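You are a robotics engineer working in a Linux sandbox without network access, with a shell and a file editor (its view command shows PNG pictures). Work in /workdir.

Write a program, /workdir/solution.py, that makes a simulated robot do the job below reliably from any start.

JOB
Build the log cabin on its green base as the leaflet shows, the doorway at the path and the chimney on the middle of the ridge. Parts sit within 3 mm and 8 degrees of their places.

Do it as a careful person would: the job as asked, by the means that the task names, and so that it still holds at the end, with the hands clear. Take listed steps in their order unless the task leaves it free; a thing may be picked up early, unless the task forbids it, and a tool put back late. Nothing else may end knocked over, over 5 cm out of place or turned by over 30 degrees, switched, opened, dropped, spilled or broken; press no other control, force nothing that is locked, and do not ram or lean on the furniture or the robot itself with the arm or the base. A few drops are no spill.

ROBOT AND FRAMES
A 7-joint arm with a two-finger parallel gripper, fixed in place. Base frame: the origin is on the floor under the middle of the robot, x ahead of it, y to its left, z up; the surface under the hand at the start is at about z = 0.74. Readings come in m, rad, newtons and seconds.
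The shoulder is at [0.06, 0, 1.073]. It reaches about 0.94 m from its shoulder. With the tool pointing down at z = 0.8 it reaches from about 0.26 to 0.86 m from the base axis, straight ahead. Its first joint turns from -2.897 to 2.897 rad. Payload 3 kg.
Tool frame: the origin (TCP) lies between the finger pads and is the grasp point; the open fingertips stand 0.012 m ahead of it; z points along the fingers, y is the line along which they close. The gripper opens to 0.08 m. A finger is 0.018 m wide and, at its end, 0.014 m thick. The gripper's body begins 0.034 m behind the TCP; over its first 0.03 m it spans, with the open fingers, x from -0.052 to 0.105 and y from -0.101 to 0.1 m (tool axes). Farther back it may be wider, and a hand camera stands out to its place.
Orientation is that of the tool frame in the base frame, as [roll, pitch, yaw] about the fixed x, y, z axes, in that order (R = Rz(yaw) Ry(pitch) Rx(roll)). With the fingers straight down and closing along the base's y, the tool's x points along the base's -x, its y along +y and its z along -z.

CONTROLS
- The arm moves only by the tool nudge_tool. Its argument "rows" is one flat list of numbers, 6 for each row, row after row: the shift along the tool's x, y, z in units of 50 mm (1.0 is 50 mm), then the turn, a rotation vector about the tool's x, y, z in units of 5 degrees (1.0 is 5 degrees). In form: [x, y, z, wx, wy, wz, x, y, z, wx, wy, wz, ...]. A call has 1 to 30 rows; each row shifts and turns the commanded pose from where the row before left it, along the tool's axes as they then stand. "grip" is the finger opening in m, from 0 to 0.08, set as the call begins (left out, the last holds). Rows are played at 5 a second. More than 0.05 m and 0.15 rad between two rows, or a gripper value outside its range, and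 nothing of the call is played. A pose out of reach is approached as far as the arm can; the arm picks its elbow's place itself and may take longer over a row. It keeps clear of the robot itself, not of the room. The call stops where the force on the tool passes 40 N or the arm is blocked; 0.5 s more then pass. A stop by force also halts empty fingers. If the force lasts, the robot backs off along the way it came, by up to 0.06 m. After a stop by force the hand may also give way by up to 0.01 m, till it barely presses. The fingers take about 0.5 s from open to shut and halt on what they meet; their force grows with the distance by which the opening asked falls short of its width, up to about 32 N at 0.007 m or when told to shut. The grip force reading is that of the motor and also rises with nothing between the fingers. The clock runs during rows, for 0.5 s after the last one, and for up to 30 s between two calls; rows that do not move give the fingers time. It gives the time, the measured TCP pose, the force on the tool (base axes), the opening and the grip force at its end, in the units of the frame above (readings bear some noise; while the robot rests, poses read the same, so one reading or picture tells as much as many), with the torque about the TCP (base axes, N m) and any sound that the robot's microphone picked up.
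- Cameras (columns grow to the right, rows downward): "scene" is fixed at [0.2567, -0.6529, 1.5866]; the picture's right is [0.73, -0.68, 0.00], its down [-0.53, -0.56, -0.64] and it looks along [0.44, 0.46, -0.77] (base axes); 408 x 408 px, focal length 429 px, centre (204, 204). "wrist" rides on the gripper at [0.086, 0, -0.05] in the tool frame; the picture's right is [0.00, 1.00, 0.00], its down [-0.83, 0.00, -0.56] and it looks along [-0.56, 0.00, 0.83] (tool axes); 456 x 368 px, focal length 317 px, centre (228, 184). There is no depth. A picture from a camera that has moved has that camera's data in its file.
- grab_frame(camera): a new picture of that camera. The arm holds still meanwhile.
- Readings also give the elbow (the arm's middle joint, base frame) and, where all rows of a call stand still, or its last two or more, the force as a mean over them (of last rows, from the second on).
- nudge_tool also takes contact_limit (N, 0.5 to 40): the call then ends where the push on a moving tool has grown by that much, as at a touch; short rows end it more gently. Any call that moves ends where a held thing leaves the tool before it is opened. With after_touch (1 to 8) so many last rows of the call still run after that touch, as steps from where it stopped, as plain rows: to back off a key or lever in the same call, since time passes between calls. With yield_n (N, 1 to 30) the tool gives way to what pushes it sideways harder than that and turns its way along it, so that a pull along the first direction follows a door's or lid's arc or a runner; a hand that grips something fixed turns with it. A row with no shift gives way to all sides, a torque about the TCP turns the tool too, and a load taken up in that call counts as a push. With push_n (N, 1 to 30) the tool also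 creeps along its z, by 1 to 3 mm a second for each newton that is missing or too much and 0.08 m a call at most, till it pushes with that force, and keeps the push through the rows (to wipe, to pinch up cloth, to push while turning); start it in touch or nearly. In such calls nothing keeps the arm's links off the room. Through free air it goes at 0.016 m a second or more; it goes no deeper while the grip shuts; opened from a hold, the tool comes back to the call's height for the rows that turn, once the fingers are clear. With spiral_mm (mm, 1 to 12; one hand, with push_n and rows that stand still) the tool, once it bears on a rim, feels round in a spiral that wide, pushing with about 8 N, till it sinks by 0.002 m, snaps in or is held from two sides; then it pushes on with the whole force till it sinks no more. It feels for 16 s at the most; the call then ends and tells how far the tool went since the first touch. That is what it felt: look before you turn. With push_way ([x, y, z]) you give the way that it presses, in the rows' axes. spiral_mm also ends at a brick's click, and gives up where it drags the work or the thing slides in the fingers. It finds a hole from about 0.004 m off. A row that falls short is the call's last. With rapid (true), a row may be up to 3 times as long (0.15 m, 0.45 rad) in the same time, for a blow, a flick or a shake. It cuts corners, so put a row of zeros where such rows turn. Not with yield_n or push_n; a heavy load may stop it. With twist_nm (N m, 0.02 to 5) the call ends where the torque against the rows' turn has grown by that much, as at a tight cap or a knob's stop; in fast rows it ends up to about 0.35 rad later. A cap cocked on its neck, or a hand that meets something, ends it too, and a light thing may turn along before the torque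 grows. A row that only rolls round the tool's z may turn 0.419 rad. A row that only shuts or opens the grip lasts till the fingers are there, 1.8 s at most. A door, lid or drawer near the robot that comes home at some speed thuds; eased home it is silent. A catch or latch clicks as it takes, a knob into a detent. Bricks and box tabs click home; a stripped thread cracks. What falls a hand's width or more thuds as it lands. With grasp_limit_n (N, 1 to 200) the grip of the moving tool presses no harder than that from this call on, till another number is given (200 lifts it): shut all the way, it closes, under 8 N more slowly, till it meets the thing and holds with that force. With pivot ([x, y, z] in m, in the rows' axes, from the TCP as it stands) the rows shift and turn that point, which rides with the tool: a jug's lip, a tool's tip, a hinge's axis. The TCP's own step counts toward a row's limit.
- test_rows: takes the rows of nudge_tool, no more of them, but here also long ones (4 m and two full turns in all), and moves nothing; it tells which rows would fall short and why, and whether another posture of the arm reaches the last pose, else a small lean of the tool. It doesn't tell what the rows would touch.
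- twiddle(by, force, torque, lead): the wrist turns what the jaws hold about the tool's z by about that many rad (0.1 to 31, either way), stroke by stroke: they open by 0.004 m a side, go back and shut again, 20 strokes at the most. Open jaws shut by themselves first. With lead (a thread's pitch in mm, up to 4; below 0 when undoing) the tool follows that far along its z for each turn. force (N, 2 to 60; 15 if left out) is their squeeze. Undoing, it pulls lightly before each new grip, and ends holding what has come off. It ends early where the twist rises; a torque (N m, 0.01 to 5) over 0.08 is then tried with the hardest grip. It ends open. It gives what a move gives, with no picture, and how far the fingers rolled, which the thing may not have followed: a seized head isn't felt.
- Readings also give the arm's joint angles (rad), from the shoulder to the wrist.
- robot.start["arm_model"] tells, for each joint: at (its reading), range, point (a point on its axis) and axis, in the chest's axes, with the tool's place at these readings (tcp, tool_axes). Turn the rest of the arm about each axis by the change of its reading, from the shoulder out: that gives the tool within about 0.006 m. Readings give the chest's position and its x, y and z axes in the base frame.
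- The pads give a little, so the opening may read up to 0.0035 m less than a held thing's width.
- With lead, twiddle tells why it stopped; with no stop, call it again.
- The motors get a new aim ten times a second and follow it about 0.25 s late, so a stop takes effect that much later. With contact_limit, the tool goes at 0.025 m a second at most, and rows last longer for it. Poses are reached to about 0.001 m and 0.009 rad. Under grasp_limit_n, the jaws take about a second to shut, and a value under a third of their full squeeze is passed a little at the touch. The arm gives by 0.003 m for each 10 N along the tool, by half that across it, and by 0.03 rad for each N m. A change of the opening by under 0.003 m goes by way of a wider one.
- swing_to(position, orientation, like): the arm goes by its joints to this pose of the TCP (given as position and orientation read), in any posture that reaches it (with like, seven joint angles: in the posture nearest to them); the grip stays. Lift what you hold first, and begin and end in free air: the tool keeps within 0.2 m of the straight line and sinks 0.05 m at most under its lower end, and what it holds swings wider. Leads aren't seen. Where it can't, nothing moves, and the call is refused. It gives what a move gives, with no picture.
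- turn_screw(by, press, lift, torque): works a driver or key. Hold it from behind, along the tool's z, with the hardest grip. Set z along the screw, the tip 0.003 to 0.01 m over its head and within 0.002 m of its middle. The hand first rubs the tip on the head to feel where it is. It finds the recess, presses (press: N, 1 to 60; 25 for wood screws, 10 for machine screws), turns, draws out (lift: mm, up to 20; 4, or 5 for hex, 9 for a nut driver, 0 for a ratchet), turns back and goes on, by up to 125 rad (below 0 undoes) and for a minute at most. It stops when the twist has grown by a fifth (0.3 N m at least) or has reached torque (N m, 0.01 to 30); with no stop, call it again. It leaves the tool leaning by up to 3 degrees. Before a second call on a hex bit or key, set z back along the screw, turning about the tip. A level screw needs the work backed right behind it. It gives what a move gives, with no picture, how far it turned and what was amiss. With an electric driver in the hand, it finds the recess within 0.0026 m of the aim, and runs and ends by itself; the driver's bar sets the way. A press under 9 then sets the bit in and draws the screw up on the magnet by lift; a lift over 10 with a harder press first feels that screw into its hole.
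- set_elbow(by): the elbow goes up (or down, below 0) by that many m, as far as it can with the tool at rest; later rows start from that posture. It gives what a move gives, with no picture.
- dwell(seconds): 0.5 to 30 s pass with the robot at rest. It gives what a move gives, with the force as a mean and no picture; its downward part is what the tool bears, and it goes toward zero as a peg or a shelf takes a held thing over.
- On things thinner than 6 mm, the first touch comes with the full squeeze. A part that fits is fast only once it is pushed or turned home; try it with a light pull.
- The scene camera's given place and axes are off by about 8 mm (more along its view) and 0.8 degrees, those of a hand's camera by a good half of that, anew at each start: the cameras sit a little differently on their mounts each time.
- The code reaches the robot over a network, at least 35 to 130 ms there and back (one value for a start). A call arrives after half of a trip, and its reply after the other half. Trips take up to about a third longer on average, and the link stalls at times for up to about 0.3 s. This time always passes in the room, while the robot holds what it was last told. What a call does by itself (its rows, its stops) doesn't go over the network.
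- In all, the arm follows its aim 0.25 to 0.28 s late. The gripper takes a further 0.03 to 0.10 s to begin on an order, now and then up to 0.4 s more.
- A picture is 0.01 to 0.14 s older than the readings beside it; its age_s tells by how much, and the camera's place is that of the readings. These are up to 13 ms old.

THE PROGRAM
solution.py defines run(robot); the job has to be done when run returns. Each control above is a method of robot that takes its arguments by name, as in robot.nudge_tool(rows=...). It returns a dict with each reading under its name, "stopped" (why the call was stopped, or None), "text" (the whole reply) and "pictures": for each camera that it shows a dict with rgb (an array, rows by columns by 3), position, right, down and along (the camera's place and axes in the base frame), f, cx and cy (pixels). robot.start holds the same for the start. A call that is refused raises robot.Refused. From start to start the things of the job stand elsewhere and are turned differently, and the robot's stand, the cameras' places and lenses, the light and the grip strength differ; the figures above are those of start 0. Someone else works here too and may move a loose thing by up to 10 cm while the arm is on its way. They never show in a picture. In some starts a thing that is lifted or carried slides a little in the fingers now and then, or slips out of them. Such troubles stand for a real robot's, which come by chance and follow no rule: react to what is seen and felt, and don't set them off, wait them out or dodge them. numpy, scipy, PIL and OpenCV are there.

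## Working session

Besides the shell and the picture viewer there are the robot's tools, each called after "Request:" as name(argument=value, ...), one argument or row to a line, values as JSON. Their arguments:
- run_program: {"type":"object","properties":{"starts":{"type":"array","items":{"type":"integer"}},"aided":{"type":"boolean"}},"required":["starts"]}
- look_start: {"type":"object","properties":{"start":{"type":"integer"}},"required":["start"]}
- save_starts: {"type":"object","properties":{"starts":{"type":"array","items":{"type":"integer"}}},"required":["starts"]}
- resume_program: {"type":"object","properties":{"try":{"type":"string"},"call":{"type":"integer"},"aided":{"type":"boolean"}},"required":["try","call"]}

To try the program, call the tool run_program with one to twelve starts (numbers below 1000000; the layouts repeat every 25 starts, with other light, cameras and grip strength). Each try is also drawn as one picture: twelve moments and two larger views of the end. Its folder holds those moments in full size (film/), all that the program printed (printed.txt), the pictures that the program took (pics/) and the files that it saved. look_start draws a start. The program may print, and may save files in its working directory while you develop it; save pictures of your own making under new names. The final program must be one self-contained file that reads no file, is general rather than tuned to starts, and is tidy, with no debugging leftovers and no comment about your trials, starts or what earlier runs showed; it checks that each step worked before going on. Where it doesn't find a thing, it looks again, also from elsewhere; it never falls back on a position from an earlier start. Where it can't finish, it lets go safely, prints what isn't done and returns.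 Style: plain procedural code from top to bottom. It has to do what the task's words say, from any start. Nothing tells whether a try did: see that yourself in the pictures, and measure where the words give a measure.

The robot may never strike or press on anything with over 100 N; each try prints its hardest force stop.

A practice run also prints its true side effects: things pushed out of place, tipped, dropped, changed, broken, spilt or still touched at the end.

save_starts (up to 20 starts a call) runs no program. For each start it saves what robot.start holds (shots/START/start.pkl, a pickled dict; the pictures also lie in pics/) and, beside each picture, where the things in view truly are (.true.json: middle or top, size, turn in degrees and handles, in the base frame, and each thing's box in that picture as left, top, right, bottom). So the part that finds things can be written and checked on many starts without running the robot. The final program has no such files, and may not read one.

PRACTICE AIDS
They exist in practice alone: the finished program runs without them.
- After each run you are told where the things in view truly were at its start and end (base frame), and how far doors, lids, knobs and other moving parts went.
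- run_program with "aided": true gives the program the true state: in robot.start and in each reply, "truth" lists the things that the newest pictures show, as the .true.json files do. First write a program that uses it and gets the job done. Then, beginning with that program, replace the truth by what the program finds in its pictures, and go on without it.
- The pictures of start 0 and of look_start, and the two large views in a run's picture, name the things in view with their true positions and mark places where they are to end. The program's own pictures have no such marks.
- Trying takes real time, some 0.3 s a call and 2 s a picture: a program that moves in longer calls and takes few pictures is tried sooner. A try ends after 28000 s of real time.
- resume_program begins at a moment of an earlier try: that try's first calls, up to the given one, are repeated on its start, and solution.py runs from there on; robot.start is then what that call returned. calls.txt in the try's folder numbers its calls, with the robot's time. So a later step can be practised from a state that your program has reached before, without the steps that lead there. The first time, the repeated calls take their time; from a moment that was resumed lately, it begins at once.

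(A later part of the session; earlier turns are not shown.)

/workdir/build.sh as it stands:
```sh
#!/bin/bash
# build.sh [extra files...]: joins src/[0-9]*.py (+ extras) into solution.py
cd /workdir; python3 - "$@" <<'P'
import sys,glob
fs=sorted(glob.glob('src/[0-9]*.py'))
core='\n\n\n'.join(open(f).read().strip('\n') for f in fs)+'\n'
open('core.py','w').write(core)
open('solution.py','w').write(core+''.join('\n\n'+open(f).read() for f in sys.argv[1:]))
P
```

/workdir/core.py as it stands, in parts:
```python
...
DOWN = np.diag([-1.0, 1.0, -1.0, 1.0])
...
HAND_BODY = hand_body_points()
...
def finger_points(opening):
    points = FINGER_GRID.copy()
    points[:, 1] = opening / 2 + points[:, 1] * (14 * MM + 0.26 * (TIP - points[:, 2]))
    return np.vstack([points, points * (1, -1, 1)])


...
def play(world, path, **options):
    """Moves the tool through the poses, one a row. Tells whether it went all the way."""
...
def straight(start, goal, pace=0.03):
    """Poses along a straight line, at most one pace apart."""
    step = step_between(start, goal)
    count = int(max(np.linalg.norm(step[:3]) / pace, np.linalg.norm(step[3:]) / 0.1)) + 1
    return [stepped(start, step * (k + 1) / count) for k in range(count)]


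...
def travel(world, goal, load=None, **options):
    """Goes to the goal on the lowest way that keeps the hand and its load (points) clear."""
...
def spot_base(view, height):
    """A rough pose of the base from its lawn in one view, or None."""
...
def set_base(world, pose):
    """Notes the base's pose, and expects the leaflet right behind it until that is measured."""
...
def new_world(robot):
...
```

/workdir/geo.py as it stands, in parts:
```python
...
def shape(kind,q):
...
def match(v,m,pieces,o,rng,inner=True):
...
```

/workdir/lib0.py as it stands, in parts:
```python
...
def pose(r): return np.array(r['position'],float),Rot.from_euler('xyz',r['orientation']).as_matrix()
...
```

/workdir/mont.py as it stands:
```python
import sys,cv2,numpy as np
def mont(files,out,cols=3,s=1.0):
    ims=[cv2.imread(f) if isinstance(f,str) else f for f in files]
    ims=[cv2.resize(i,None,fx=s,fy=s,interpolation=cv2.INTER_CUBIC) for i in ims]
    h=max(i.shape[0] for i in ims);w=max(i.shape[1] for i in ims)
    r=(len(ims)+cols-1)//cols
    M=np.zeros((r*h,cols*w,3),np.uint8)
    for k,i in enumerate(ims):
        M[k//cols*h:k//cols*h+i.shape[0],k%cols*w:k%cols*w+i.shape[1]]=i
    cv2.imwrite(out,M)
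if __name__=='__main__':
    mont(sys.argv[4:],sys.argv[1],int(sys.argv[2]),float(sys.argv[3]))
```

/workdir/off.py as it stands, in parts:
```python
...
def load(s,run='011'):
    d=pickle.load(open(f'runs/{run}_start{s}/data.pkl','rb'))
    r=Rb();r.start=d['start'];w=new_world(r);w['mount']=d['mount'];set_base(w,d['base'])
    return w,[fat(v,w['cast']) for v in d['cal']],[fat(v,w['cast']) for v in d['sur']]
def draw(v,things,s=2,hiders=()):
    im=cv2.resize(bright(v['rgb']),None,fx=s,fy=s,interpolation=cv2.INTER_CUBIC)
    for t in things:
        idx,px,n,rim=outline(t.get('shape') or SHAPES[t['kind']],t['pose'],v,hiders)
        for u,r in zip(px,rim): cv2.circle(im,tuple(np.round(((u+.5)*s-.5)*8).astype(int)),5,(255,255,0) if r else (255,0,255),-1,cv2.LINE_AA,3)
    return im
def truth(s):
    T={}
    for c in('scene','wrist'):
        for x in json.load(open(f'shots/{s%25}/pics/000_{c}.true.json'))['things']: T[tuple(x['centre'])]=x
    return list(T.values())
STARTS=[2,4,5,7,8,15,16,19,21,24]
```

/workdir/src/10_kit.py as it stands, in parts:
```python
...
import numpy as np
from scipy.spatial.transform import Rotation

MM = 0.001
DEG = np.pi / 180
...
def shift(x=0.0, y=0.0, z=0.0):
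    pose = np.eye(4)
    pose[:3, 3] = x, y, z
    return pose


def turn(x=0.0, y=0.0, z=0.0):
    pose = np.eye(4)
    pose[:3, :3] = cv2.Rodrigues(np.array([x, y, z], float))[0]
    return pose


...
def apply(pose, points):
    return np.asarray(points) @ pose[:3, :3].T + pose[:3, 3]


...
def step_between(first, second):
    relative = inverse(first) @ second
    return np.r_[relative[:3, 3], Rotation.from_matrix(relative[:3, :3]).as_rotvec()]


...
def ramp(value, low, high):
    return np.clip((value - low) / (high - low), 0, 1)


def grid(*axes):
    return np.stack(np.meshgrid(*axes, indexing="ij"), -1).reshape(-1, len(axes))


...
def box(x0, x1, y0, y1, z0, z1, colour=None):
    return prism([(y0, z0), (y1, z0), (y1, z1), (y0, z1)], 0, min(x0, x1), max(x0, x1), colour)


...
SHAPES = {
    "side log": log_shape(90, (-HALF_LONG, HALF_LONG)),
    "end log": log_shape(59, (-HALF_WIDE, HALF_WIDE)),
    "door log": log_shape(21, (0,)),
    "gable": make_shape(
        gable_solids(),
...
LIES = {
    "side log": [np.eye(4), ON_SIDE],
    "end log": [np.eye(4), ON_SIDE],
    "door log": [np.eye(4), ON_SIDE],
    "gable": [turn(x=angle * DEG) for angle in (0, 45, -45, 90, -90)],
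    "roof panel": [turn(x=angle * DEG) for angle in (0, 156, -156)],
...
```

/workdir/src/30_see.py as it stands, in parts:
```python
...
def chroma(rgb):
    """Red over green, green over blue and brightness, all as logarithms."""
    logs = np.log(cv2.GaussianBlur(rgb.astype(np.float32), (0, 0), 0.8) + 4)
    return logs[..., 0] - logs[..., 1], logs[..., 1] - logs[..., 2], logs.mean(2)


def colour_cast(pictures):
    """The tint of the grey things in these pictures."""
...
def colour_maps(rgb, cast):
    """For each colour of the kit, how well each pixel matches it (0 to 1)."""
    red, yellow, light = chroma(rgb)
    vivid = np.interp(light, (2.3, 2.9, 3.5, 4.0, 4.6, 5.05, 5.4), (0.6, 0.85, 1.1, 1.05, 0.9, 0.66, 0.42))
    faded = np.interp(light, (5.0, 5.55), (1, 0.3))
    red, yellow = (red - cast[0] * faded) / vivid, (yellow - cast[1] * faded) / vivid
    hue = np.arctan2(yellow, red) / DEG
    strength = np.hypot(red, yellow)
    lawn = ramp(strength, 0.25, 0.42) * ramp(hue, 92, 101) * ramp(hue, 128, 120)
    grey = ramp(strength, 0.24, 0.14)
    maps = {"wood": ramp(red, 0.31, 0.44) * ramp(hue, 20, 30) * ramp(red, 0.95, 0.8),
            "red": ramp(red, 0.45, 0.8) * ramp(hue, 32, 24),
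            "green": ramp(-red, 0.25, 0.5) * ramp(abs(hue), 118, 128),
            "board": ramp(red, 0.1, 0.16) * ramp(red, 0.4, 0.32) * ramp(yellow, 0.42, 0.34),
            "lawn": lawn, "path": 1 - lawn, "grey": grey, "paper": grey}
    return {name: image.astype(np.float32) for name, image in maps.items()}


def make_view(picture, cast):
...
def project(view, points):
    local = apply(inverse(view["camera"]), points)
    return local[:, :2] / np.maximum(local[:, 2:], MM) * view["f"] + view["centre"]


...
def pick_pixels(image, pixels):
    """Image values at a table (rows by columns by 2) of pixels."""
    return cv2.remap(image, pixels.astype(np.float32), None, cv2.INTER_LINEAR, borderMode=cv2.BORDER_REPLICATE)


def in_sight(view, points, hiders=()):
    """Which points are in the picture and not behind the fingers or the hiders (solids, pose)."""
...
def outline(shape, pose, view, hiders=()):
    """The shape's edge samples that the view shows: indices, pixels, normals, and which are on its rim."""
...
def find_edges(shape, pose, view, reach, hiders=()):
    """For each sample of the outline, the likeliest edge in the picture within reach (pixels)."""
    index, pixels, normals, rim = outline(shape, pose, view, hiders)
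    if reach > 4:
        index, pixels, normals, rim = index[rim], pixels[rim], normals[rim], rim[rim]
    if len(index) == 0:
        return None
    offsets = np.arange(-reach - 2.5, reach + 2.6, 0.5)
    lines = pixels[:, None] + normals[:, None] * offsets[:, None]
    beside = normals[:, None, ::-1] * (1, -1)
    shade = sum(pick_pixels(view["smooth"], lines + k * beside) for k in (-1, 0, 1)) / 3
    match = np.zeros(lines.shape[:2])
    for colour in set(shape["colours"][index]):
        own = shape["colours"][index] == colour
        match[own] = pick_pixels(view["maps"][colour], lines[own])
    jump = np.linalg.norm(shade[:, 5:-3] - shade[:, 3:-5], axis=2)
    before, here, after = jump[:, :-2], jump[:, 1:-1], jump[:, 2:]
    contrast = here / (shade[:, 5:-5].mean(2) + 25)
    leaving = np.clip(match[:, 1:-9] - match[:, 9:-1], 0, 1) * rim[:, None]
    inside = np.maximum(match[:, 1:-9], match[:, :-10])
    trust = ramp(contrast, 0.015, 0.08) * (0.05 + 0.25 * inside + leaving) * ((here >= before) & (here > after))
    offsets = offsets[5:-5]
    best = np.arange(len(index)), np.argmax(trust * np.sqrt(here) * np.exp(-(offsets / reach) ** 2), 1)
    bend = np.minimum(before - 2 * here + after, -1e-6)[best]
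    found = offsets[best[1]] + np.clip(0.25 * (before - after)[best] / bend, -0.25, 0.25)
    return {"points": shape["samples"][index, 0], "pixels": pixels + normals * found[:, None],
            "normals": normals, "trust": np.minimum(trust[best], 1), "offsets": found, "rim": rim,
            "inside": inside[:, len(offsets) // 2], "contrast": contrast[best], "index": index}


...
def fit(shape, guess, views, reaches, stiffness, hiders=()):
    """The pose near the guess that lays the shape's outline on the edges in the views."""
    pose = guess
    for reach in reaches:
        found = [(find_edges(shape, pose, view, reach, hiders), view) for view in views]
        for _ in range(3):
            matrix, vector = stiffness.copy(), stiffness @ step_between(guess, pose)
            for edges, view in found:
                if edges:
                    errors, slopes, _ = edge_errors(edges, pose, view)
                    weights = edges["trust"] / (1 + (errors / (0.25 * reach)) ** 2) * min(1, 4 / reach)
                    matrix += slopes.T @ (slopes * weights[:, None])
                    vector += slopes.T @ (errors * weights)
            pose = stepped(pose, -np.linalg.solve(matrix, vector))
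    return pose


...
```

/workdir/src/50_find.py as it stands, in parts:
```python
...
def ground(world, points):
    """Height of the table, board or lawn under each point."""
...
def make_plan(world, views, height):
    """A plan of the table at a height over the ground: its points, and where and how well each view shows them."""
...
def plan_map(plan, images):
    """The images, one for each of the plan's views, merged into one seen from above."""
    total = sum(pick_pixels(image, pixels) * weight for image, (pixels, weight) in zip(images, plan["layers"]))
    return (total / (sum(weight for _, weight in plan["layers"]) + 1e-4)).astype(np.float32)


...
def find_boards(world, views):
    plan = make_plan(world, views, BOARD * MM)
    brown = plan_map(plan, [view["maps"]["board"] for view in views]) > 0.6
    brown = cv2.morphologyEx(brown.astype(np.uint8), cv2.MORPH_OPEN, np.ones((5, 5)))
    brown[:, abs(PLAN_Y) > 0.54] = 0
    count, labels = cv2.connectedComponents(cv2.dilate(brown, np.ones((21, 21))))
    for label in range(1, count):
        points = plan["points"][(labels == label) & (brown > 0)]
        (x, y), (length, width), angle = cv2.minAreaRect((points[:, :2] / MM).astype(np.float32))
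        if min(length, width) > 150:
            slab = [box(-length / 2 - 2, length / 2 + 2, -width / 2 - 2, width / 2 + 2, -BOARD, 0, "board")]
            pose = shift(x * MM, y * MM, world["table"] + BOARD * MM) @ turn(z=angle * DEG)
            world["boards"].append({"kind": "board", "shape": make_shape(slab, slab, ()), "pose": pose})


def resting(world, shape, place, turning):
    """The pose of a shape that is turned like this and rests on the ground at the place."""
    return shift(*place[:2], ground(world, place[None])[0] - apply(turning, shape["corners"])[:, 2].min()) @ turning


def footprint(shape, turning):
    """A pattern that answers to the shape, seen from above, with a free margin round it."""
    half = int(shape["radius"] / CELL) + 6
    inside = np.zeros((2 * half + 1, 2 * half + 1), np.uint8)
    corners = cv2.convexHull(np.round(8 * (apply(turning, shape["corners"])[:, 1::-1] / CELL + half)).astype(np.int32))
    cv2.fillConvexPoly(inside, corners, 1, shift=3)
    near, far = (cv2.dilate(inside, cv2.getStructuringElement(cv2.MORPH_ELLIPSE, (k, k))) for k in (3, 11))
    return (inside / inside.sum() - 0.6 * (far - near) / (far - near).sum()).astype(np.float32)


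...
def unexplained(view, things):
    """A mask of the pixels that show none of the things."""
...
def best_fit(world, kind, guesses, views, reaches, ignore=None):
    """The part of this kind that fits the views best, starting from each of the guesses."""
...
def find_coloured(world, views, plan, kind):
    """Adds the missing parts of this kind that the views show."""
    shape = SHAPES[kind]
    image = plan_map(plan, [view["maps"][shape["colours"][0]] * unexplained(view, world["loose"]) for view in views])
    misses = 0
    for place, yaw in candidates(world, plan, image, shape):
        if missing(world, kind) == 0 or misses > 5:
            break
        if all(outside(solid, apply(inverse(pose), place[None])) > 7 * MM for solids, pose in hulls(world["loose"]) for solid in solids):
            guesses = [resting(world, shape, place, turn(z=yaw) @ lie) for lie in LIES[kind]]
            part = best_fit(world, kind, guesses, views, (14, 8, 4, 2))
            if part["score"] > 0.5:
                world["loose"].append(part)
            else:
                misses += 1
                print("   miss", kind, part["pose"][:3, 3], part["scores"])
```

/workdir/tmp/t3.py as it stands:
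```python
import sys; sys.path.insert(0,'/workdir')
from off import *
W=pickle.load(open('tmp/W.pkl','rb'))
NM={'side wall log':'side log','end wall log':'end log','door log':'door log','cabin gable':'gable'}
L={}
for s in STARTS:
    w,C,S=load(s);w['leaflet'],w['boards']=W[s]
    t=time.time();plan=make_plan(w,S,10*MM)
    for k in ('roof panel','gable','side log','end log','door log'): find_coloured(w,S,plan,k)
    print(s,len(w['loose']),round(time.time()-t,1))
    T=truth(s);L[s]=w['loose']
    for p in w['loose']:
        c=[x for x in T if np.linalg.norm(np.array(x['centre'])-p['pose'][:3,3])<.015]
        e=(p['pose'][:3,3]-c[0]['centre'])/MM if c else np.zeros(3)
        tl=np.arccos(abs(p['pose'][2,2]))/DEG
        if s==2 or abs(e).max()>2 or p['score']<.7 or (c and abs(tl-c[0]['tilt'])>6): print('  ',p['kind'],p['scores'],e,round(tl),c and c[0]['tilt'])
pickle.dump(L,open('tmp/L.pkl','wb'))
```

View /workdir/tmp/a.png

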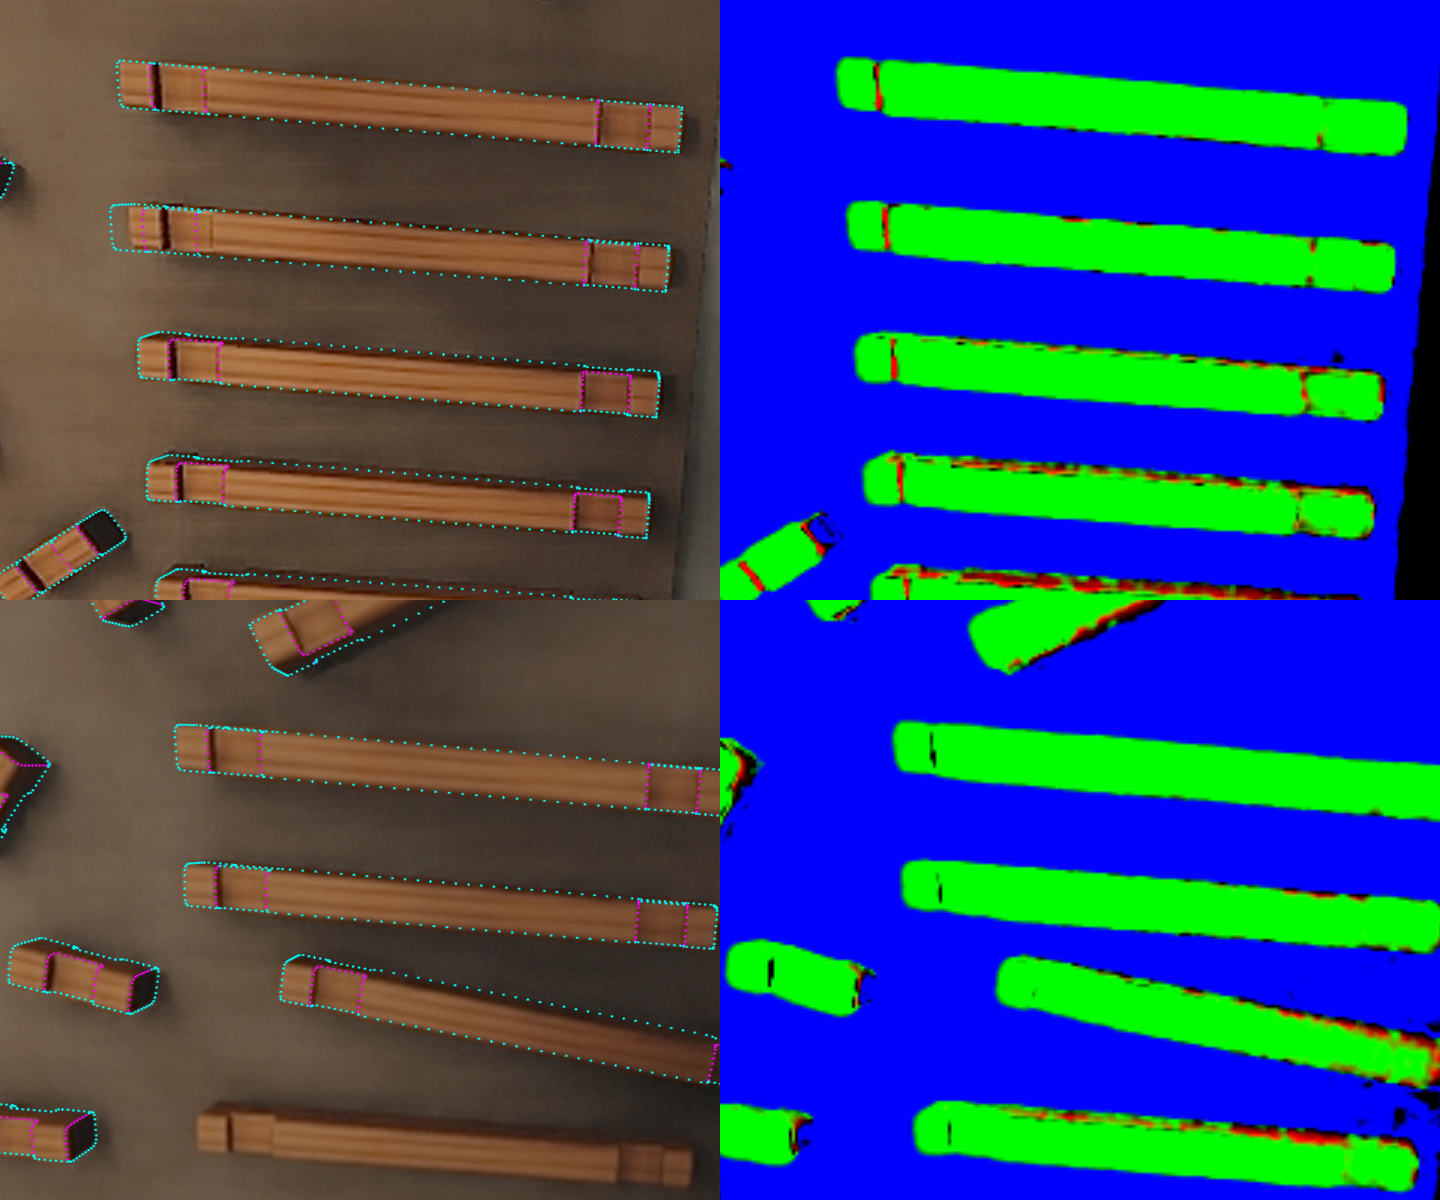

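```bash
cd /workdir && python3 - <<'E'
p='/workdir/src/50_find.py';s=open(p).read()
a=s.index('def resting');b=s.index('def footprint')
s=s[:a]+'''def resting(world, shape, pose):
    """The pose in which the shape comes to rest, tilted where it lies across an edge."""
    points = apply(pose, shape["samples"][:, 0])
    arms = points - pose[:3, 3]
    rise, about_x, about_y = linprog((1, 0, 0), np.c_[-np.ones(len(arms)), -arms[:, 1], arms[:, 0]],
                                     points[:, 2] - ground(world, points), bounds=[(-1, 1), (-0.3, 0.3), (-0.3, 0.3)]).x
    return shift(*pose[:3, 3] + (0, 0, rise)) @ turn(about_x, about_y) @ shift(*-pose[:3, 3]) @ pose


'''+s[b:]
s=s.replace('box(-length / 2 - 2, length / 2 + 2, -width / 2 - 2, width / 2 + 2,','box(-length / 2, length / 2, -width / 2, width / 2,')
s=s.replace('''            guesses = [resting(world, shape, place, turn(z=yaw) @ lie) for lie in LIES[kind]]
            part = best_fit(world, kind, guesses, views, (14, 8, 4, 2))''','''            guesses = [resting(world, shape, shift(*place) @ turn(z=yaw) @ lie) for lie in LIES[kind]]
            part = best_fit(world, kind, guesses, views, (14, 9, 6, 4, 2))''')
open(p,'w').write(s)
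p='/workdir/src/10_kit.py';s=open(p).read()
s=s.replace('from scipy.spatial','from scipy.optimize import linprog\nfrom scipy.spatial').replace('(0, 45, -45, 90, -90)','(0, 35, -35, 90, -90)')
open(p,'w').write(s)
p='/workdir/src/30_see.py';s=open(p).read()
s=s.replace('''    maps = {"wood": ramp(red, 0.31, 0.44) * ramp(hue, 20, 30) * ramp(red, 0.95, 0.8),
            "red": ramp(red, 0.45, 0.8) * ramp(hue, 32, 24),''','''    maps = {"wood": ramp(red, 0.33, 0.5) * np.maximum(ramp(hue, 20, 30) * ramp(red, 0.95, 0.8), ramp(light, 3.3, 2.9)),
            "red": ramp(red, 0.45, 0.8) * ramp(hue, 32, 24),''')
s=s.replace('''logs = np.log(cv2.GaussianBlur(rgb.astype(np.float32), (0, 0), 0.8) + 4)''','''logs = cv2.GaussianBlur(np.log(rgb.astype(np.float32) + 4), (0, 0), 0.8)''')
s=s.replace('''(errors / (0.25 * reach)) ** 2) * min(1, 4 / reach)''','''(errors / (0.3 * reach)) ** 2) / reach ** 2''')
s=s.replace('''    leaving = np.clip(match[:, 1:-9] - match[:, 9:-1], 0, 1) * rim[:, None]
    inside = np.maximum(match[:, 1:-9], match[:, :-10])
''','''    inside = np.maximum(match[:, 2:-8], match[:, :-10])
    leaving = np.clip(inside - np.minimum(match[:, 8:-2], match[:, 10:]), 0, 1) * rim[:, None]
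''')
open(p,'w').write(s)
E
./build.sh; python3 tmp/t3.py
```

```text
2 18 6.7
   roof panel [0.83 0.46 0.3 ] [0. 0. 0.] 1 []
   roof panel [0.88 0.29 0.26] [0. 0. 0.] 5 []
   gable [0.9  0.33 0.35 0.34 0.43] [0. 0. 0.] 0 []
   gable [0.57 0.9  0.27 0.63 0.17] [ 0.74 -0.7   1.08] 53 52
   side log [0.77 0.3 ] [ 0.9  -0.92 -0.46] 0 0
   side log [0.79 0.44] [ 1.38 -0.72 -0.53] 2 0
   side log [0.83 0.56] [ 0.88 -0.37 -0.41] 0 0
   side log [0.77 0.56] [ 0.06 -0.27 -0.04] 1 0
   side log [0.79 0.52] [-0.1  -0.94  0.89] 3 3
   side log [0.86 0.53] [ 0.85 -0.61 -0.2 ] 0 0
   end log [0.79 0.5 ] [-0.14 -0.45 -0.11] 1 0
   end log [0.84 0.59] [-0.03 -0.52  0.47] 0 0
   end log [0.82 0.57] [ 0.51 -0.3   0.47] 1 0
   end log [0.87 0.58] [ 0.07 -0.54  0.09] 0 0
   door log [0.83 0.58] [ 0.82 -0.44 -0.52] 0 0
   door log [0.65 0.84] [ 0.19 -0.3   1.17] 90 90
   door log [0.86 0.57] [ 0.17 -0.56  0.15] 0 0
   door log [0.84 0.55] [ 0.54 -0.6   0.48] 1 0
4 18 6.6
5 18 5.6
   side log [0.68 0.44] [ 0.18 -0.17  0.81] 1 0
   side log [0.68 0.46] [ 0.31 -0.36  0.35] 0 0
   door log [0.66 0.51] [ 0.98 -0.85 -0.24] 1 0
7 18 6.6
8 18 7.0
   side log [0.63 0.45] [ 0.1  -0.51  0.8 ] 7 3
   end log [0.69 0.41] [ 0.28 -0.82  0.81] 9 9
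   door log [0.59 0.52] [0.06 0.29 1.72] 18 0
15 18 7.0
16 18 7.2
   door log [0.59 0.5 ] [-0.57 -0.79  0.14] 16 0
19 18 5.2
   side log [0.68 0.49] [-1.17  0.36  0.48] 0 0
   side log [0.7  0.39] [-0.19  0.42 -1.06] 0 0
   side log [0.7  0.39] [-0.32  0.74  0.78] 8 7
21 18 6.1
24 18 7.4
```

```bash
cd /workdir && cat >> src/50_find.py <<'E'


def light_slopes(view):
    """How the brightness changes to the right and downward."""
    light = np.log(view["smooth"].mean(2) + 15)
    return np.dstack([cv2.Sobel(light, -1, 1, 0), cv2.Sobel(light, -1, 0, 1)]) / 8


def grey_edges(world, view):
    """Sharp edges of grey surfaces that belong to no known thing."""
    mask = unexplained(view, world["loose"] + world["built"] + [world["leaflet"]])
    for thing in world["boards"] + [world["base"]]:
        off = unexplained(view, [thing])
        mask &= off | cv2.erode(1 - off, np.ones((17, 17)))
    light = np.log(view["smooth"].mean(2) + 15)
    fine = abs(cv2.GaussianBlur(light, (0, 0), 0.8) - cv2.GaussianBlur(light, (0, 0), 2.5))
    return ramp(fine, 0.015, 0.08) * cv2.erode(view["maps"]["grey"] * mask, np.ones((3, 3)))


def chimney_guesses(world, views, place):
    """The poses near the place in which the chimney's outline runs along the most edges."""
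    shape = SHAPES["chimney"]
    views = [(view, light_slopes(view)) for view in views if in_sight(view, place[None])[0]]
    steps = grid(np.arange(-24, 25, 1.5), np.arange(-24, 25, 1.5), (0,)) * MM
    found = []
    for lie, last in zip(LIES["chimney"], (180, 180, 360, 360)):
        rise = ground(world, place[None])[0] - apply(lie, shape["corners"])[:, 2].min()
        for yaw in np.arange(0, last, 12) * DEG:
            pose = shift(*place[:2], rise) @ turn(z=yaw) @ lie
            marks = [np.zeros((len(steps), 20))]
            for view, slopes in views:
                _, pixels, normals, _ = outline(shape, pose, view)
                if len(pixels):
                    moves = project(view, pose[:3, 3] + steps) - project(view, pose[None, :3, 3])
                    slope = pick_pixels(slopes, pixels + moves[:, None])
                    across, along = (abs((slope * way).sum(2)) for way in (normals, normals[:, ::-1] * (1, -1)))
                    marks.append(np.sqrt(ramp(across - 1.5 * along, 0.005, 0.12)))
            scores = np.hstack(marks).mean(1)
            found.append((scores.max(), shift(*steps[np.argmax(scores)]) @ pose))
    found.sort(key=lambda entry: -entry[0])
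    return [guess for _, pose in found[:5] for guess in (pose, resting(world, shape, pose))]


def find_chimney(world, views, plan):
    """Adds the chimney, which is as grey as the table, if the views show it."""
    image = plan_map(plan, [grey_edges(world, view) for view in views])
    image = cv2.GaussianBlur(image, (0, 0), 6) - cv2.GaussianBlur(image, (0, 0), 15)
    rows, columns = np.nonzero((image == cv2.dilate(image, np.ones((15, 15)))) & (image > 0.02))
    for k in np.argsort(-image[rows, columns])[:5]:
        part = best_fit(world, "chimney", chimney_guesses(world, views, plan["points"][rows[k], columns[k]]), views, (4, 3, 2))
        print("   chim", round(image[rows[k], columns[k]], 3), part["pose"][:3, 3] / MM, part["pose"][2, :3], part["scores"])
        world.setdefault("chim", []).append(part)
E
python3 - <<'E'
p='/workdir/src/30_see.py';s=open(p).read()
s=s.replace('''    leaving = np.clip(inside - np.minimum(match[:, 8:-2], match[:, 10:]), 0, 1) * rim[:, None]
''','''    beyond = np.minimum(match[:, 8:-2], match[:, 10:]) * np.where(shape["colours"][index] == "grey", 0.6, 1)[:, None]
    leaving = np.clip(inside - beyond, 0, 1) * rim[:, None]
''')
open(p,'w').write(s)
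E
./build.sh; cat > tmp/t5.py <<'E'
import sys; sys.path.insert(0,'/workdir')
from off import *
W=pickle.load(open('tmp/W.pkl','rb'));L=pickle.load(open('tmp/L.pkl','rb'))
ims=[]
for s in STARTS:
    w,C,S=load(s);w['leaflet'],w['boards']=W[s];w['loose']=L[s]
    t=time.time();plan=make_plan(w,S,10*MM);find_chimney(w,S,plan);print(s,time.time()-t)
    p=max(w['chim'],key=lambda p:p['score'])
    vs=[v for v in S if in_sight(v,p['pose'][None,:3,3])[0]]
    for v in (vs*2)[:2]:
        u=(project(v,p['pose'][None,:3,3])[0]*3).astype(int)
        ims.append(np.pad(draw(v,[p],3),((120,120),(120,120),(0,0)))[u[1]:u[1]+240,u[0]:u[0]+240])
mont(ims,'tmp/a.png',6,1)
E
python3 tmp/t5.py
```

```text
   chim 0.306 [ 462.9  -429.15  754.86] [-0.01  1.    0.04] [0.86 0.77 0.55 0.55 0.89 0.78 0.48 0.45 0.45 0.45]
   chim 0.212 [ 820.58 -581.88  762.16] [ 0.  0. -1.] [0.44 0.44 0.23 0.23 0.46 0.46 0.62 0.62 0.44 0.44]
   chim 0.12 [713.31 115.96 755.37] [-0.03  1.    0.03] [0.28 0.26 0.22 0.15 0.05 0.03 0.42 0.11 0.44 0.33]
   chim 0.117 [819.06 215.64 762.12] [-0.    0.02 -1.  ] [0.46 0.46 0.39 0.39 0.35 0.35 0.38 0.38 0.33 0.32]
   chim 0.091 [615.89 121.31 755.34] [-0.03  1.    0.03] [0.19 0.26 0.06 0.12 0.08 0.09 0.1  0.08 0.5  0.41]
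2 6.639902591705322
   chim 0.276 [ 754.01 -659.71  755.17] [0.   1.   0.01] [0.42 0.42 0.43 0.43 0.37 0.37 0.43 0.43 0.21 0.21]
   chim 0.274 [ 930.72 -694.54  762.12] [-0. -0.  1.] [0.1  0.11 0.24 0.24 0.3  0.3  0.23 0.24 0.38 0.38]
   chim 0.201 [ 836.48 -681.94  762.12] [ 0.  0. -1.] [0.32 0.3  0.27 0.27 0.33 0.33 0.41 0.41 0.37 0.37]
   chim 0.138 [ 502.92 -399.82  771.46] [-0. -0.  1.] [0.82 0.82 0.55 0.55 0.5  0.5  0.46 0.46 0.46 0.46]
   chim 0.102 [722.97  20.71 761.62] [ 0.   -0.03  1.  ] [0.16 0.19 0.11 0.12 0.14 0.19 0.55 0.12 0.54 0.15]
4 8.635509014129639
   chim 0.418 [ 486.68 -514.63  754.01] [0.01 1.   0.04] [0.91 0.9  0.91 0.55 0.42 0.42 0.48 0.32 0.3  0.3 ]
   chim 0.262 [ 913.55 -658.57  761.69] [0. 0. 1.] [0. 0. 0. 0. 0. 0. 0. 0. 0. 0.]
   chim 0.179 [ 784.95 -627.34  754.89] [-0.    1.    0.04] [0.28 0.28 0.39 0.39 0.57 0.57 0.53 0.52 0.21 0.21]
   chim 0.15 [467.94 558.4  753.1 ] [-1.    0.    0.04] [0.16 0.16 0.14 0.14 0.14 0.14 0.24 0.24 0.   0.  ]
   chim 0.147 [533.71 558.13 753.09] [-1.   -0.    0.03] [0.37 0.37 0.04 0.04 0.29 0.31 0.03 0.03 0.03 0.03]
5 6.106834650039673
   chim 0.332 [ 454.59 -475.08  754.34] [0.01 1.   0.03] [0.95 0.95 0.62 0.62 0.54 0.54 0.95 0.95 0.67 0.36]
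   chim 0.217 [ 758.24 -671.65  752.35] [-1.   -0.    0.04] [0.47 0.48 0.43 0.43 0.42 0.42 0.09 0.09 0.36 0.31]
   chim 0.111 [633.67 -17.82 754.4 ] [0.   1.   0.03] [0.22 0.17 0.16 0.16 0.01 0.01 0.   0.   0.   0.01]
   chim 0.09 [796.01  98.63 760.87] [ 0. -0. -1.] [0.49 0.49 0.49 0.49 0.34 0.34 0.34 0.34 0.44 0.43]
   chim 0.081 [787.22 243.1  754.33] [-0.    1.    0.03] [0.26 0.26 0.26 0.26 0.2  0.2  0.18 0.22 0.25 0.22]
7 10.670273542404175
   chim 0.218 [ 758.95 -658.05  755.25] [0.   1.   0.02] [0.16 0.16 0.19 0.19 0.33 0.33 0.4  0.4  0.2  0.2 ]
   chim 0.213 [ 449.29 -451.14  762.32] [-0.01 -0.    1.  ] [0.84 0.84 0.52 0.52 0.85 0.85 0.62 0.62 0.64 0.64]
   chim 0.199 [ 845.99 -681.66  762.12] [ 0.  0. -1.] [0.37 0.37 0.38 0.38 0.33 0.31 0.27 0.27 0.34 0.34]
   chim 0.17 [ 916.62 -691.94  762.07] [0. 0. 1.] [0. 0. 0. 0. 0. 0. 0. 0. 0. 0.]
   chim 0.132 [482.99 299.95 756.55] [-0.    1.    0.02] [0.32 0.25 0.3  0.18 0.29 0.17 0.2  0.1  0.28 0.22]
8 8.363668441772461
   chim 0.246 [ 420.54 -270.74  763.22] [ 0. -0.  1.] [0.92 0.92 0.91 0.91 0.71 0.71 0.53 0.53 0.53 0.53]
   chim 0.209 [ 203.93 -323.87  755.65] [0.02 1.   0.04] [0.37 0.37 0.41 0.41 0.37 0.37 0.24 0.24 0.24 0.24]
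   chim 0.2 [ 204.11 -282.26  755.62] [0.02 1.   0.04] [0.58 0.58 0.58 0.58 0.58 0.58 0.56 0.56 0.4  0.4 ]
   chim 0.166 [458.13 558.04 754.05] [-1.   -0.    0.04] [0.5  0.5  0.05 0.05 0.29 0.29 0.05 0.05 0.1  0.1 ]
   chim 0.166 [411.83 555.89 755.92] [0.   1.   0.03] [0.31 0.3  0.31 0.31 0.32 0.32 0.3  0.3  0.08 0.08]
15 10.338180780410767
   chim 0.413 [ 490.08 -393.98  754.16] [0.01 1.   0.03] [0.88 0.89 0.4  0.4  0.66 0.66 0.52 0.52 0.3  0.3 ]
   chim 0.205 [ 824.97 -580.86  761.72] [-0.  0. -1.] [0.52 0.52 0.43 0.43 0.29 0.29 0.59 0.59 0.37 0.37]
   chim 0.149 [ 973.96 -593.79  761.73] [0. 0. 1.] [0. 0. 0. 0. 0. 0. 0. 0. 0. 0.]
   chim 0.134 [ 886.94 -582.9   761.73] [ 0.  0. -1.] [0. 0. 0. 0. 0. 0. 0. 0. 0. 0.]
   chim 0.091 [510.5  361.16 752.94] [-1.    0.    0.03] [0.05 0.05 0.09 0.08 0.18 0.18 0.1  0.1  0.19 0.11]
16 7.7463390827178955
   chim 0.233 [1085.79  134.48  754.88] [0.   1.   0.02] [0.3  0.3  0.14 0.14 0.14 0.14 0.3  0.31 0.31 0.31]
   chim 0.23 [1214.12  217.57  755.21] [0.   1.   0.03] [0. 0. 0. 0. 0. 0. 0. 0. 0. 0.]
   chim 0.221 [1115.86  164.29  755.06] [0.   1.   0.03] [0.24 0.24 0.25 0.25 0.26 0.26 0.3  0.3  0.31 0.32]
   chim 0.119 [685.56 156.93 772.14] [0. 0. 1.] [0.65 0.65 0.42 0.42 0.66 0.66 0.51 0.51 0.28 0.28]
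   chim 0.108 [237.99 567.14 755.64] [-0.01  1.    0.03] [0.37 0.37 0.37 0.3  0.35 0.36 0.31 0.34 0.3  0.01]
19 10.214498281478882
   chim 0.212 [ 812.09 -575.97  754.84] [-0.    1.    0.03] [0.43 0.44 0.39 0.39 0.44 0.44 0.47 0.47 0.39 0.39]
   chim 0.167 [ 420.56 -438.13  761.81] [-0. -0.  1.] [0.93 0.93 0.57 0.57 0.78 0.78 0.6  0.6  0.48 0.48]
   chim 0.153 [572.44 610.96 761.65] [-0.  0. -1.] [0.29 0.29 0.18 0.17 0.27 0.27 0.1  0.09 0.49 0.49]
   chim 0.114 [512.64 599.95 752.84] [-1.   -0.    0.04] [0.05 0.05 0.05 0.05 0.07 0.07 0.03 0.03 0.03 0.02]
   chim 0.106 [ 966.22 -585.97  761.62] [ 0.  0. -1.] [0. 0. 0. 0. 0. 0. 0. 0. 0. 0.]
21 6.324159383773804
   chim 0.298 [1135.28  255.02  755.24] [-0.    1.    0.04] [0.23 0.23 0.21 0.21 0.28 0.28 0.05 0.05 0.35 0.35]
   chim 0.247 [1046.87  167.33  753.28] [-1.    0.    0.04] [0.33 0.33 0.31 0.31 0.23 0.25 0.38 0.38 0.   0.  ]
   chim 0.229 [1096.25  203.74  762.04] [ 0.  0. -1.] [0.28 0.28 0.25 0.25 0.33 0.33 0.09 0.09 0.34 0.34]
   chim 0.143 [225.32 590.17 761.82] [0.39 0.91 0.14] [0.18 0.17 0.21 0.   0.3  0.27 0.32 0.37 0.31 0.  ]
   chim 0.125 [671.49 170.67 771.56] [0.01 0.01 1.  ] [0.83 0.83 0.35 0.35 0.53 0.53 0.4  0.39 0.3  0.32]
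24 7.575698137283325
```

View /workdir/tmp/a.png

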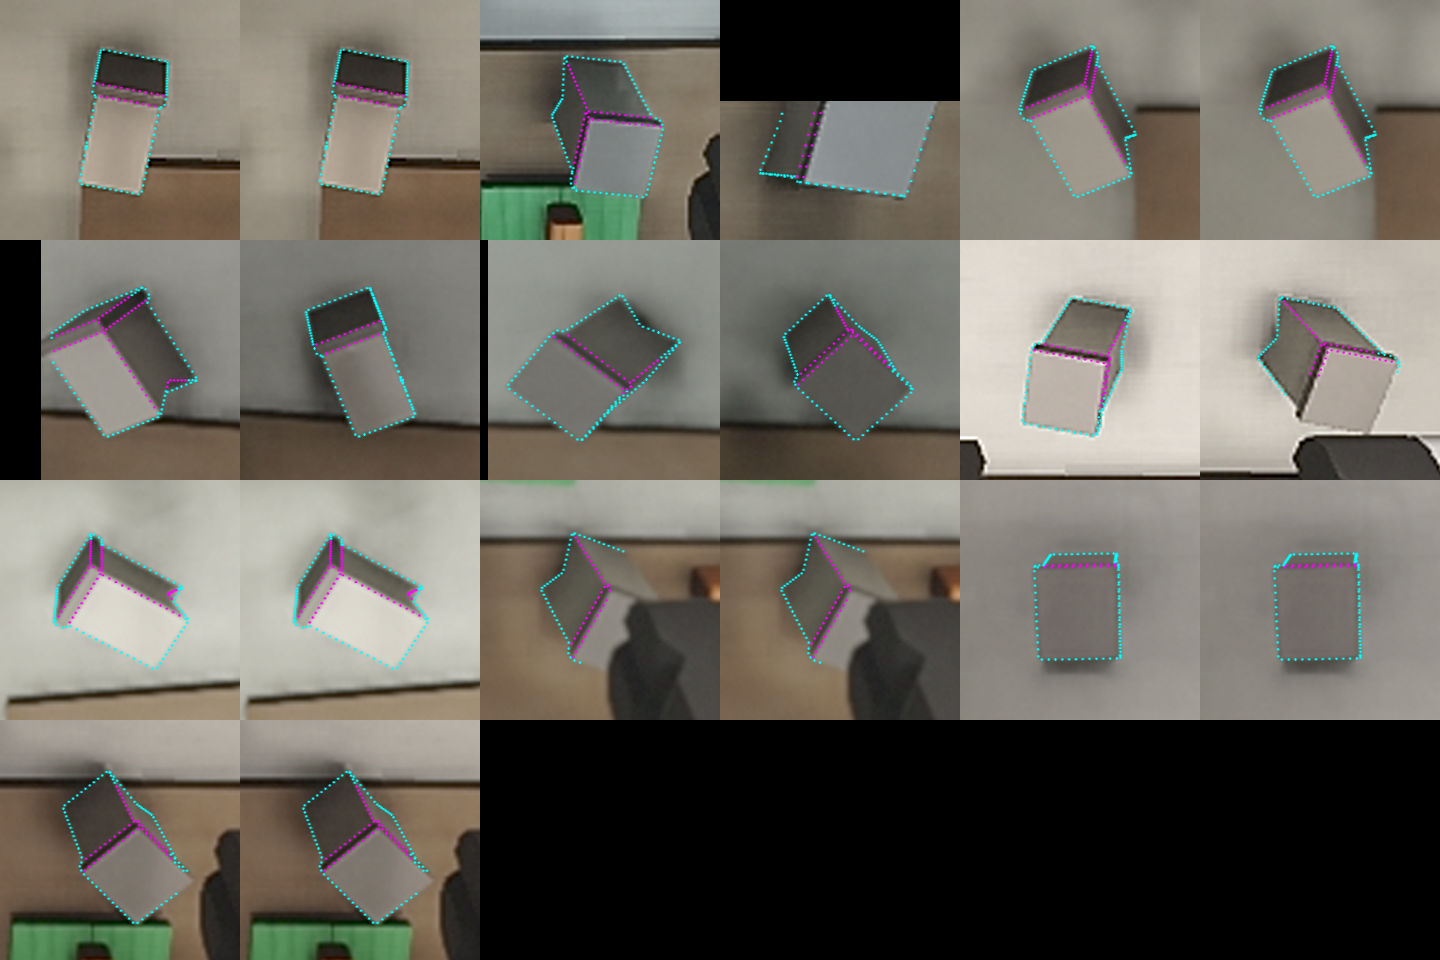

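```bash
cd /workdir && python3 - <<'E'
p='/workdir/src/50_find.py';s=open(p).read()
a=s.index('    image = cv2.GaussianBlur(image, (0, 0), 6)')
s=s[:a]+'''    image = cv2.GaussianBlur(image, (0, 0), 9)
    xx, xy, yy = (cv2.Sobel(image, -1, 2 - k, k) * 20 for k in range(3))
    spots = -(xx + yy) / 2 - np.hypot((xx - yy) / 2, xy)
    rows, columns = np.nonzero((spots == cv2.dilate(spots, np.ones((15, 15)))) & (spots > 0.005))
    for k in np.argsort(-spots[rows, columns])[:6]:
        guesses = chimney_guesses(world, views, plan["points"][rows[k], columns[k]])
        part = best_fit(world, "chimney", guesses, views, (4, 3, 2))
        print("   chim", round(spots[rows[k], columns[k]], 3), part["pose"][:3, 3] / MM, part["score"])
        if part["score"] > 0.72:
            world["loose"].append(part)
            return
'''
open(p,'w').write(s)
E
cat > x_probe.py <<'E'
def run(robot):
    w=new_world(robot)
    p=robot.start['pictures']['scene']
    set_base(w,spot_base(make_view(p,colour_cast([p['rgb']])),0.764))
    for ax,ang,g in [('y',0,.014),('y',15,.014),('y',-25,.014),('y',-35,.014),('y',-50,.014),('y',-65,.014),('y',35,.014),('y',45,.014),('y',55,.014),('y',65,.014),('x',15,.014),('x',25,.014),('x',40,.014),('x',-25,.014),('x',-40,.014)]:
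        R=turn(z=np.pi/2)@turn(y=ang*DEG)@DOWN if ax=='y' else turn(x=ang*DEG)@DOWN
        pts=apply(R,np.vstack([HAND_BODY,finger_points(g)]));low=-pts[:,2].min();fl=-apply(R,finger_points(g))[:,2].min()
        T=shift(.40,0,.74+low+.012)@R
        ok=travel(w,shift(z=.03)@T,grip=g);play(w,straight(w['aim'],T)+[T])
        play(w,straight(T,shift(z=-.06)@T,.003),contact_limit=3)
        print(ax,ang,ok,'model',round(low/MM,1),'fingers',round(fl/MM,1),'touch',round((w['tool'][2,3]-.74)/MM,1),np.round(step_between(T,w['tool'])[3:]/DEG,1),w['reading']['stopped'],w['reading']['wrist_force'],w['reading']['joint angles'])
        play(w,straight(w['aim'],shift(z=.06)@T))
    print(w['reading']['text'])
E
./build.sh x_probe.py; python3 -c "
from off import *
for s in range(25): print(s,[ (t['name'][:4],t['centre'][:2]) for t in truth(s) if t['centre'][0]<.5 and abs(t['centre'][1])<.25]) if s in (0,1,3,4,6,9) else 0"
```

```text
0 []
1 [('door', [0.47, 0.124]), ('end ', [0.46, -0.095]), ('cabi', [0.412, -0.241])]
3 [('door', [0.48, 0.146]), ('cabi', [0.466, -0.186])]
4 [('side', [0.437, 0.223]), ('door', [0.473, 0.064]), ('end ', [0.49, -0.237])]
6 [('side', [0.436, 0.245]), ('door', [0.492, 0.144])]
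9 [('door', [0.462, 0.08])]
```

```bash
cd /workdir && sed -i 's/shift(.40,0,/shift(.36,0,/' x_probe.py && ./build.sh x_probe.py
```

```text
(no output)
```

Request:
run_program(
  starts=[0],
)

```text
start 0: the program ran to its end; ended at 101 s after 60 calls; force stops 4, the hardest at 40 N; side effects: none; picture: runs/012_start0/film.png
truly, at the start (base frame, m): cabin base middle [0.694, -0.036, 0.757], turned -92.0 degrees; side wall log middle [0.648, 0.264, 0.759], turned -91.0 degrees; side wall log middle [0.693, 0.264, 0.759], turned -91.0 degrees; side wall log middle [0.738, 0.263, 0.759], turned -91.0 degrees; side wall log middle [0.858, 0.253, 0.755], turned 35.0 degrees; end wall log middle [0.5, -0.203, 0.75], turned 102.0 degrees; door log middle [0.619, 0.124, 0.759], turned 0.0 degrees; end wall log middle [0.602, -0.229, 0.759], turned -90.0 degrees; door log middle [0.699, 0.12, 0.759], turned -91.0 degrees; end wall log middle [0.647, -0.229, 0.759], turned -90.0 degrees; door log middle [0.753, 0.129, 0.759], turned 56.0 degrees; end wall log middle [0.692, -0.229, 0.759], turned -90.0 degrees; cabin gable middle [0.737, -0.229, 0.77], turned -90.0 degrees; roof panel middle [0.601, -0.373, 0.76], turned 174.0 degrees; cabin gable middle [0.843, -0.334, 0.767], turned 0.0 degrees; roof panel middle [0.646, -0.476, 0.76], turned -6.0 degrees
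truly, at the end (base frame, m): cabin base middle [0.694, -0.036, 0.757], turned -92.0 degrees; side wall log middle [0.533, 0.307, 0.758], turned -108.0 degrees; side wall log middle [0.603, 0.265, 0.759], turned -91.0 degrees; side wall log middle [0.648, 0.264, 0.759], turned -91.0 degrees; side wall log middle [0.693, 0.264, 0.759], turned -91.0 degrees; side wall log middle [0.738, 0.263, 0.759], turned -91.0 degrees; side wall log middle [0.858, 0.253, 0.755], turned 35.0 degrees; door log middle [0.566, 0.156, 0.759], turned 115.0 degrees; end wall log middle [0.5, -0.203, 0.75], turned 102.0 degrees; door log middle [0.619, 0.124, 0.759], turned 0.0 degrees; end wall log middle [0.602, -0.229, 0.759], turned -90.0 degrees; door log middle [0.699, 0.12, 0.759], turned -91.0 degrees; end wall log middle [0.647, -0.229, 0.759], turned -90.0 degrees; door log middle [0.753, 0.129, 0.759], turned 56.0 degrees; end wall log middle [0.692, -0.229, 0.759], turned -90.0 degrees; cabin gable middle [0.737, -0.229, 0.77], turned -90.0 degrees
1.038, 0.461, -0.677, 2.738, -0.944, 0.552, -0.271]
y 55 True model 23.1 fingers 14.3 touch 16.7 [-0.1 -0.1  0.2] stopped in row 8: the force on the tool changed by as much as was asked; the commanded pose now lies on the row's line, as far along as the tool got [-0.3, 0.2, 0.3] [1.089, 0.534, -0.621, 2.676, -0.855, 0.724, -0.251]
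y 65 True model 32.8 fingers 13.2 touch 28.2 [-0.1  0.2 -0. ] stopped in row 7: the force on the tool changed by as much as was asked; the commanded pose now lies on the row's line, as far along as the tool got [-0.5, -0.1, 1.3] [1.141, 0.59, -0.579, 2.616, -0.792, 0.913, -0.25]
x 15 True model 17.0 fingers 17.0 touch 17.4 [ 0.1  0.1 -0.4] stopped in row 6: the force on the tool changed by as much as was asked; the commanded pose now lies on the row's line, as far along as the tool got [0.5, -0.3, 0.7] [0.469, 0.29, -0.347, 2.789, 1.45, 0.358, -1.306]
x 25 True model 19.8 fingers 19.8 touch 20.1 [-0.1 -0.   0.3] stopped in row 6: the force on the tool changed by as much as was asked; the commanded pose now lies on the row's line, as far along as the tool got [0.4, 0.4, -0.1] [0.436, 0.288, -0.447, 2.779, 1.415, 0.569, -1.374]
x 40 True model 38.9 fingers 22.7 touch 33.2 [ 0.2 -0.2 -0.1] stopped in row 8: the force on the tool changed by as much as was asked; the commanded pose now lies on the row's line, as far along as the tool got [-0.4, -1.5, -0.9] [0.339, 0.305, -0.538, 2.742, 1.311, 0.874, -1.436]
x -25 True model 19.8 fingers 19.8 touch 20.2 [-0.3  0.1 -0.3] stopped in row 6: the force on the tool changed by as much as was asked; the commanded pose now lies on the row's line, as far along as the tool got [0.3, -0.1, 0.6] [0.276, 0.26, -0.232, 2.794, -1.276, 0.389, 1.304]
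x -40 True model 38.9 fingers 22.7 touch 33.4 [ 0.1  0.  -0.1] stopped in row 8: the force on the tool passed its limit at 40 N (the readings are from after the stop); the commanded pose is now the measured one [0.6, -0.5, 0.7] [0.349, 0.257, -0.106, 2.759, -1.173, 0.714, 1.37]
clock: 100.5
position: [0.3602, -0.0018, 0.8503]
orientation: [-2.443, -0.002, -3.138]
wrist_force: [-0.2, -1.0, -0.6]
ft_torque: [-0.02, -0.02, -0.04]
gripper_width: 0.0139
grip_force: 0.2
joint angles: [0.346, -0.059, -0.084, 2.855, -0.984, 0.846, 1.119]
elbow: [0.121, 0.0158, 1.3926]
joints allow a turn about the tool's z of: [0.873, -4.712]
chest position: [-0.0001, -0.0, 1.0731]
chest axes: [[1.0, 0.0, 0.0], [0.0, 1.0, 0.0], [0.0, 0.0, 1.0]]
stops so far: 4, the hardest at 40 N
```

```bash
cd /workdir && sed 's/; the commanded.*got//; s/(the readings.*one//' runs/012_start0/printed.txt | head -9 | cut -c1-190; grep -n "40 N" runs/012_start0/calls.txt | cut -c1-100; head -5 runs/012_start0/calls.txt | cut -c1-200; python3 -c "
import pickle;print(pickle.load(open('shots/0/start.pkl','rb'))['arm_model'])"
```

```text
y 0 True model 12.0 fingers 12.0 touch 12.4 [0.1 0.1 0. ] stopped in row 6: the force on the tool changed by as much as was asked [0.0, 0.0, 0.7] [0.283, 0.342, 0.007, 2.8, 1.321, -0.003, -2
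y 15 True model 13.9 fingers 13.9 touch 14.4 [-0.1 -0.2 -0.1] stopped in row 6: the force on the tool passed its limit at 40 N  [-0.7, -0.1, 0.4] [0.866, 0.393, -0.777, 2.915, -0.543, -0.03,
y -25 True model 14.7 fingers 14.7 touch 14.8 [-0.  -0.  -0.2] stopped in row 6: the force on the tool passed its limit at 40 N  [0.0, -0.8, 0.4] [1.845, -0.553, -2.313, 2.901, -0.271, 0.07,
y -35 True model 33.5 fingers 15.0 touch 15.5 [ 0.2 -0.   0. ] stopped in row 13: the force on the tool passed its limit at 40 N  [1.2, 0.0, -0.2] [1.627, -0.714, -2.241, 2.861, -0.304, 0.19
y -50 True model 60.1 fingers 14.6 touch 41.7 [-0.  -0.1  0. ] stopped in row 12: the force on the tool changed by as much as was asked [0.1, 0.2, 0.2] [1.332, -0.902, -2.119, 2.8, -0.278, 0
y -65 True model 82.6 fingers 13.2 touch 69.7 [0.  0.1 0.1] stopped in row 11: the force on the tool changed by as much as was asked [0.0, -0.3, -0.1] [1.18, -1.063, -2.087, 2.733, -0.208, 0
y 35 True model 15.0 fingers 15.0 touch 15.5 [-0.  -0.1  0.2] stopped in row 6: the force on the tool changed by as much as was asked [0.0, 0.4, 1.1] [0.969, 0.407, -0.73, 2.784, -0.995, 0.3
y 45 True model 14.8 fingers 14.8 touch 14.9 [ 0.3 -0.1 -0.2] stopped in row 7: the force on the tool changed by as much as was asked [0.1, 0.4, 0.4] [1.038, 0.461, -0.677, 2.738, -0.944, 0.
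y 55 True model 23.1 fingers 14.3 touch 16.7 [-0.1 -0.1  0.2] stopped in row 8: the force on the tool changed by as much as was asked [-0.3, 0.2, 0.3] [1.089, 0.534, -0.621, 2.676, -0.855, 0
1 3.8 s nudge_tool
2 5.0 s nudge_tool
3 6.7 s nudge_tool
4 8.3 s nudge_tool
5 9.9 s nudge_tool
{'at': [0.05637, -0.4756, -0.82711, 2.38534, -0.38327, 1.12207, -0.53913], 'range': [[-2.86234, 2.86234], [-1.72788, 1.72788], [-2.86234, 2.86234], [0.10472, 3.03687], [-2.86234, 2.86234], [-0.57596, 3.12414], [-3.64774, 2.07694]], 'point': [[0.06, 0.0, 0.0], [0.06, 0.0, 0.0], [-0.0845, -0.0081, 0.2809], [-0.0315, -0.066, 0.3065], [0.2781, -0.287, 0.2088], [0.2781, -0.287, 0.2088], [0.3537, -0.3321, 0.1017]], 'axis': [[0.0, 0.0, 1.0], [-0.0563, 0.9984, 0.0], [-0.4571, -0.0258, 0.889], [0.6152, 0.7127, 0.337], [0.7733, -0.4622, -0.434], [0.5131, 0.8583, 0.0001], [-0.0002, 0.0002, -1.0]], 'slides': [False, False, False, False, False, False, False], 'tcp': [0.3536, -0.3321, 0.0017], 'tool_axes': [[-1.0, -0.0003, 0.0002], [-0.0003, 1.0, 0.0002], [-0.0002, 0.0002, -1.0]]}
```

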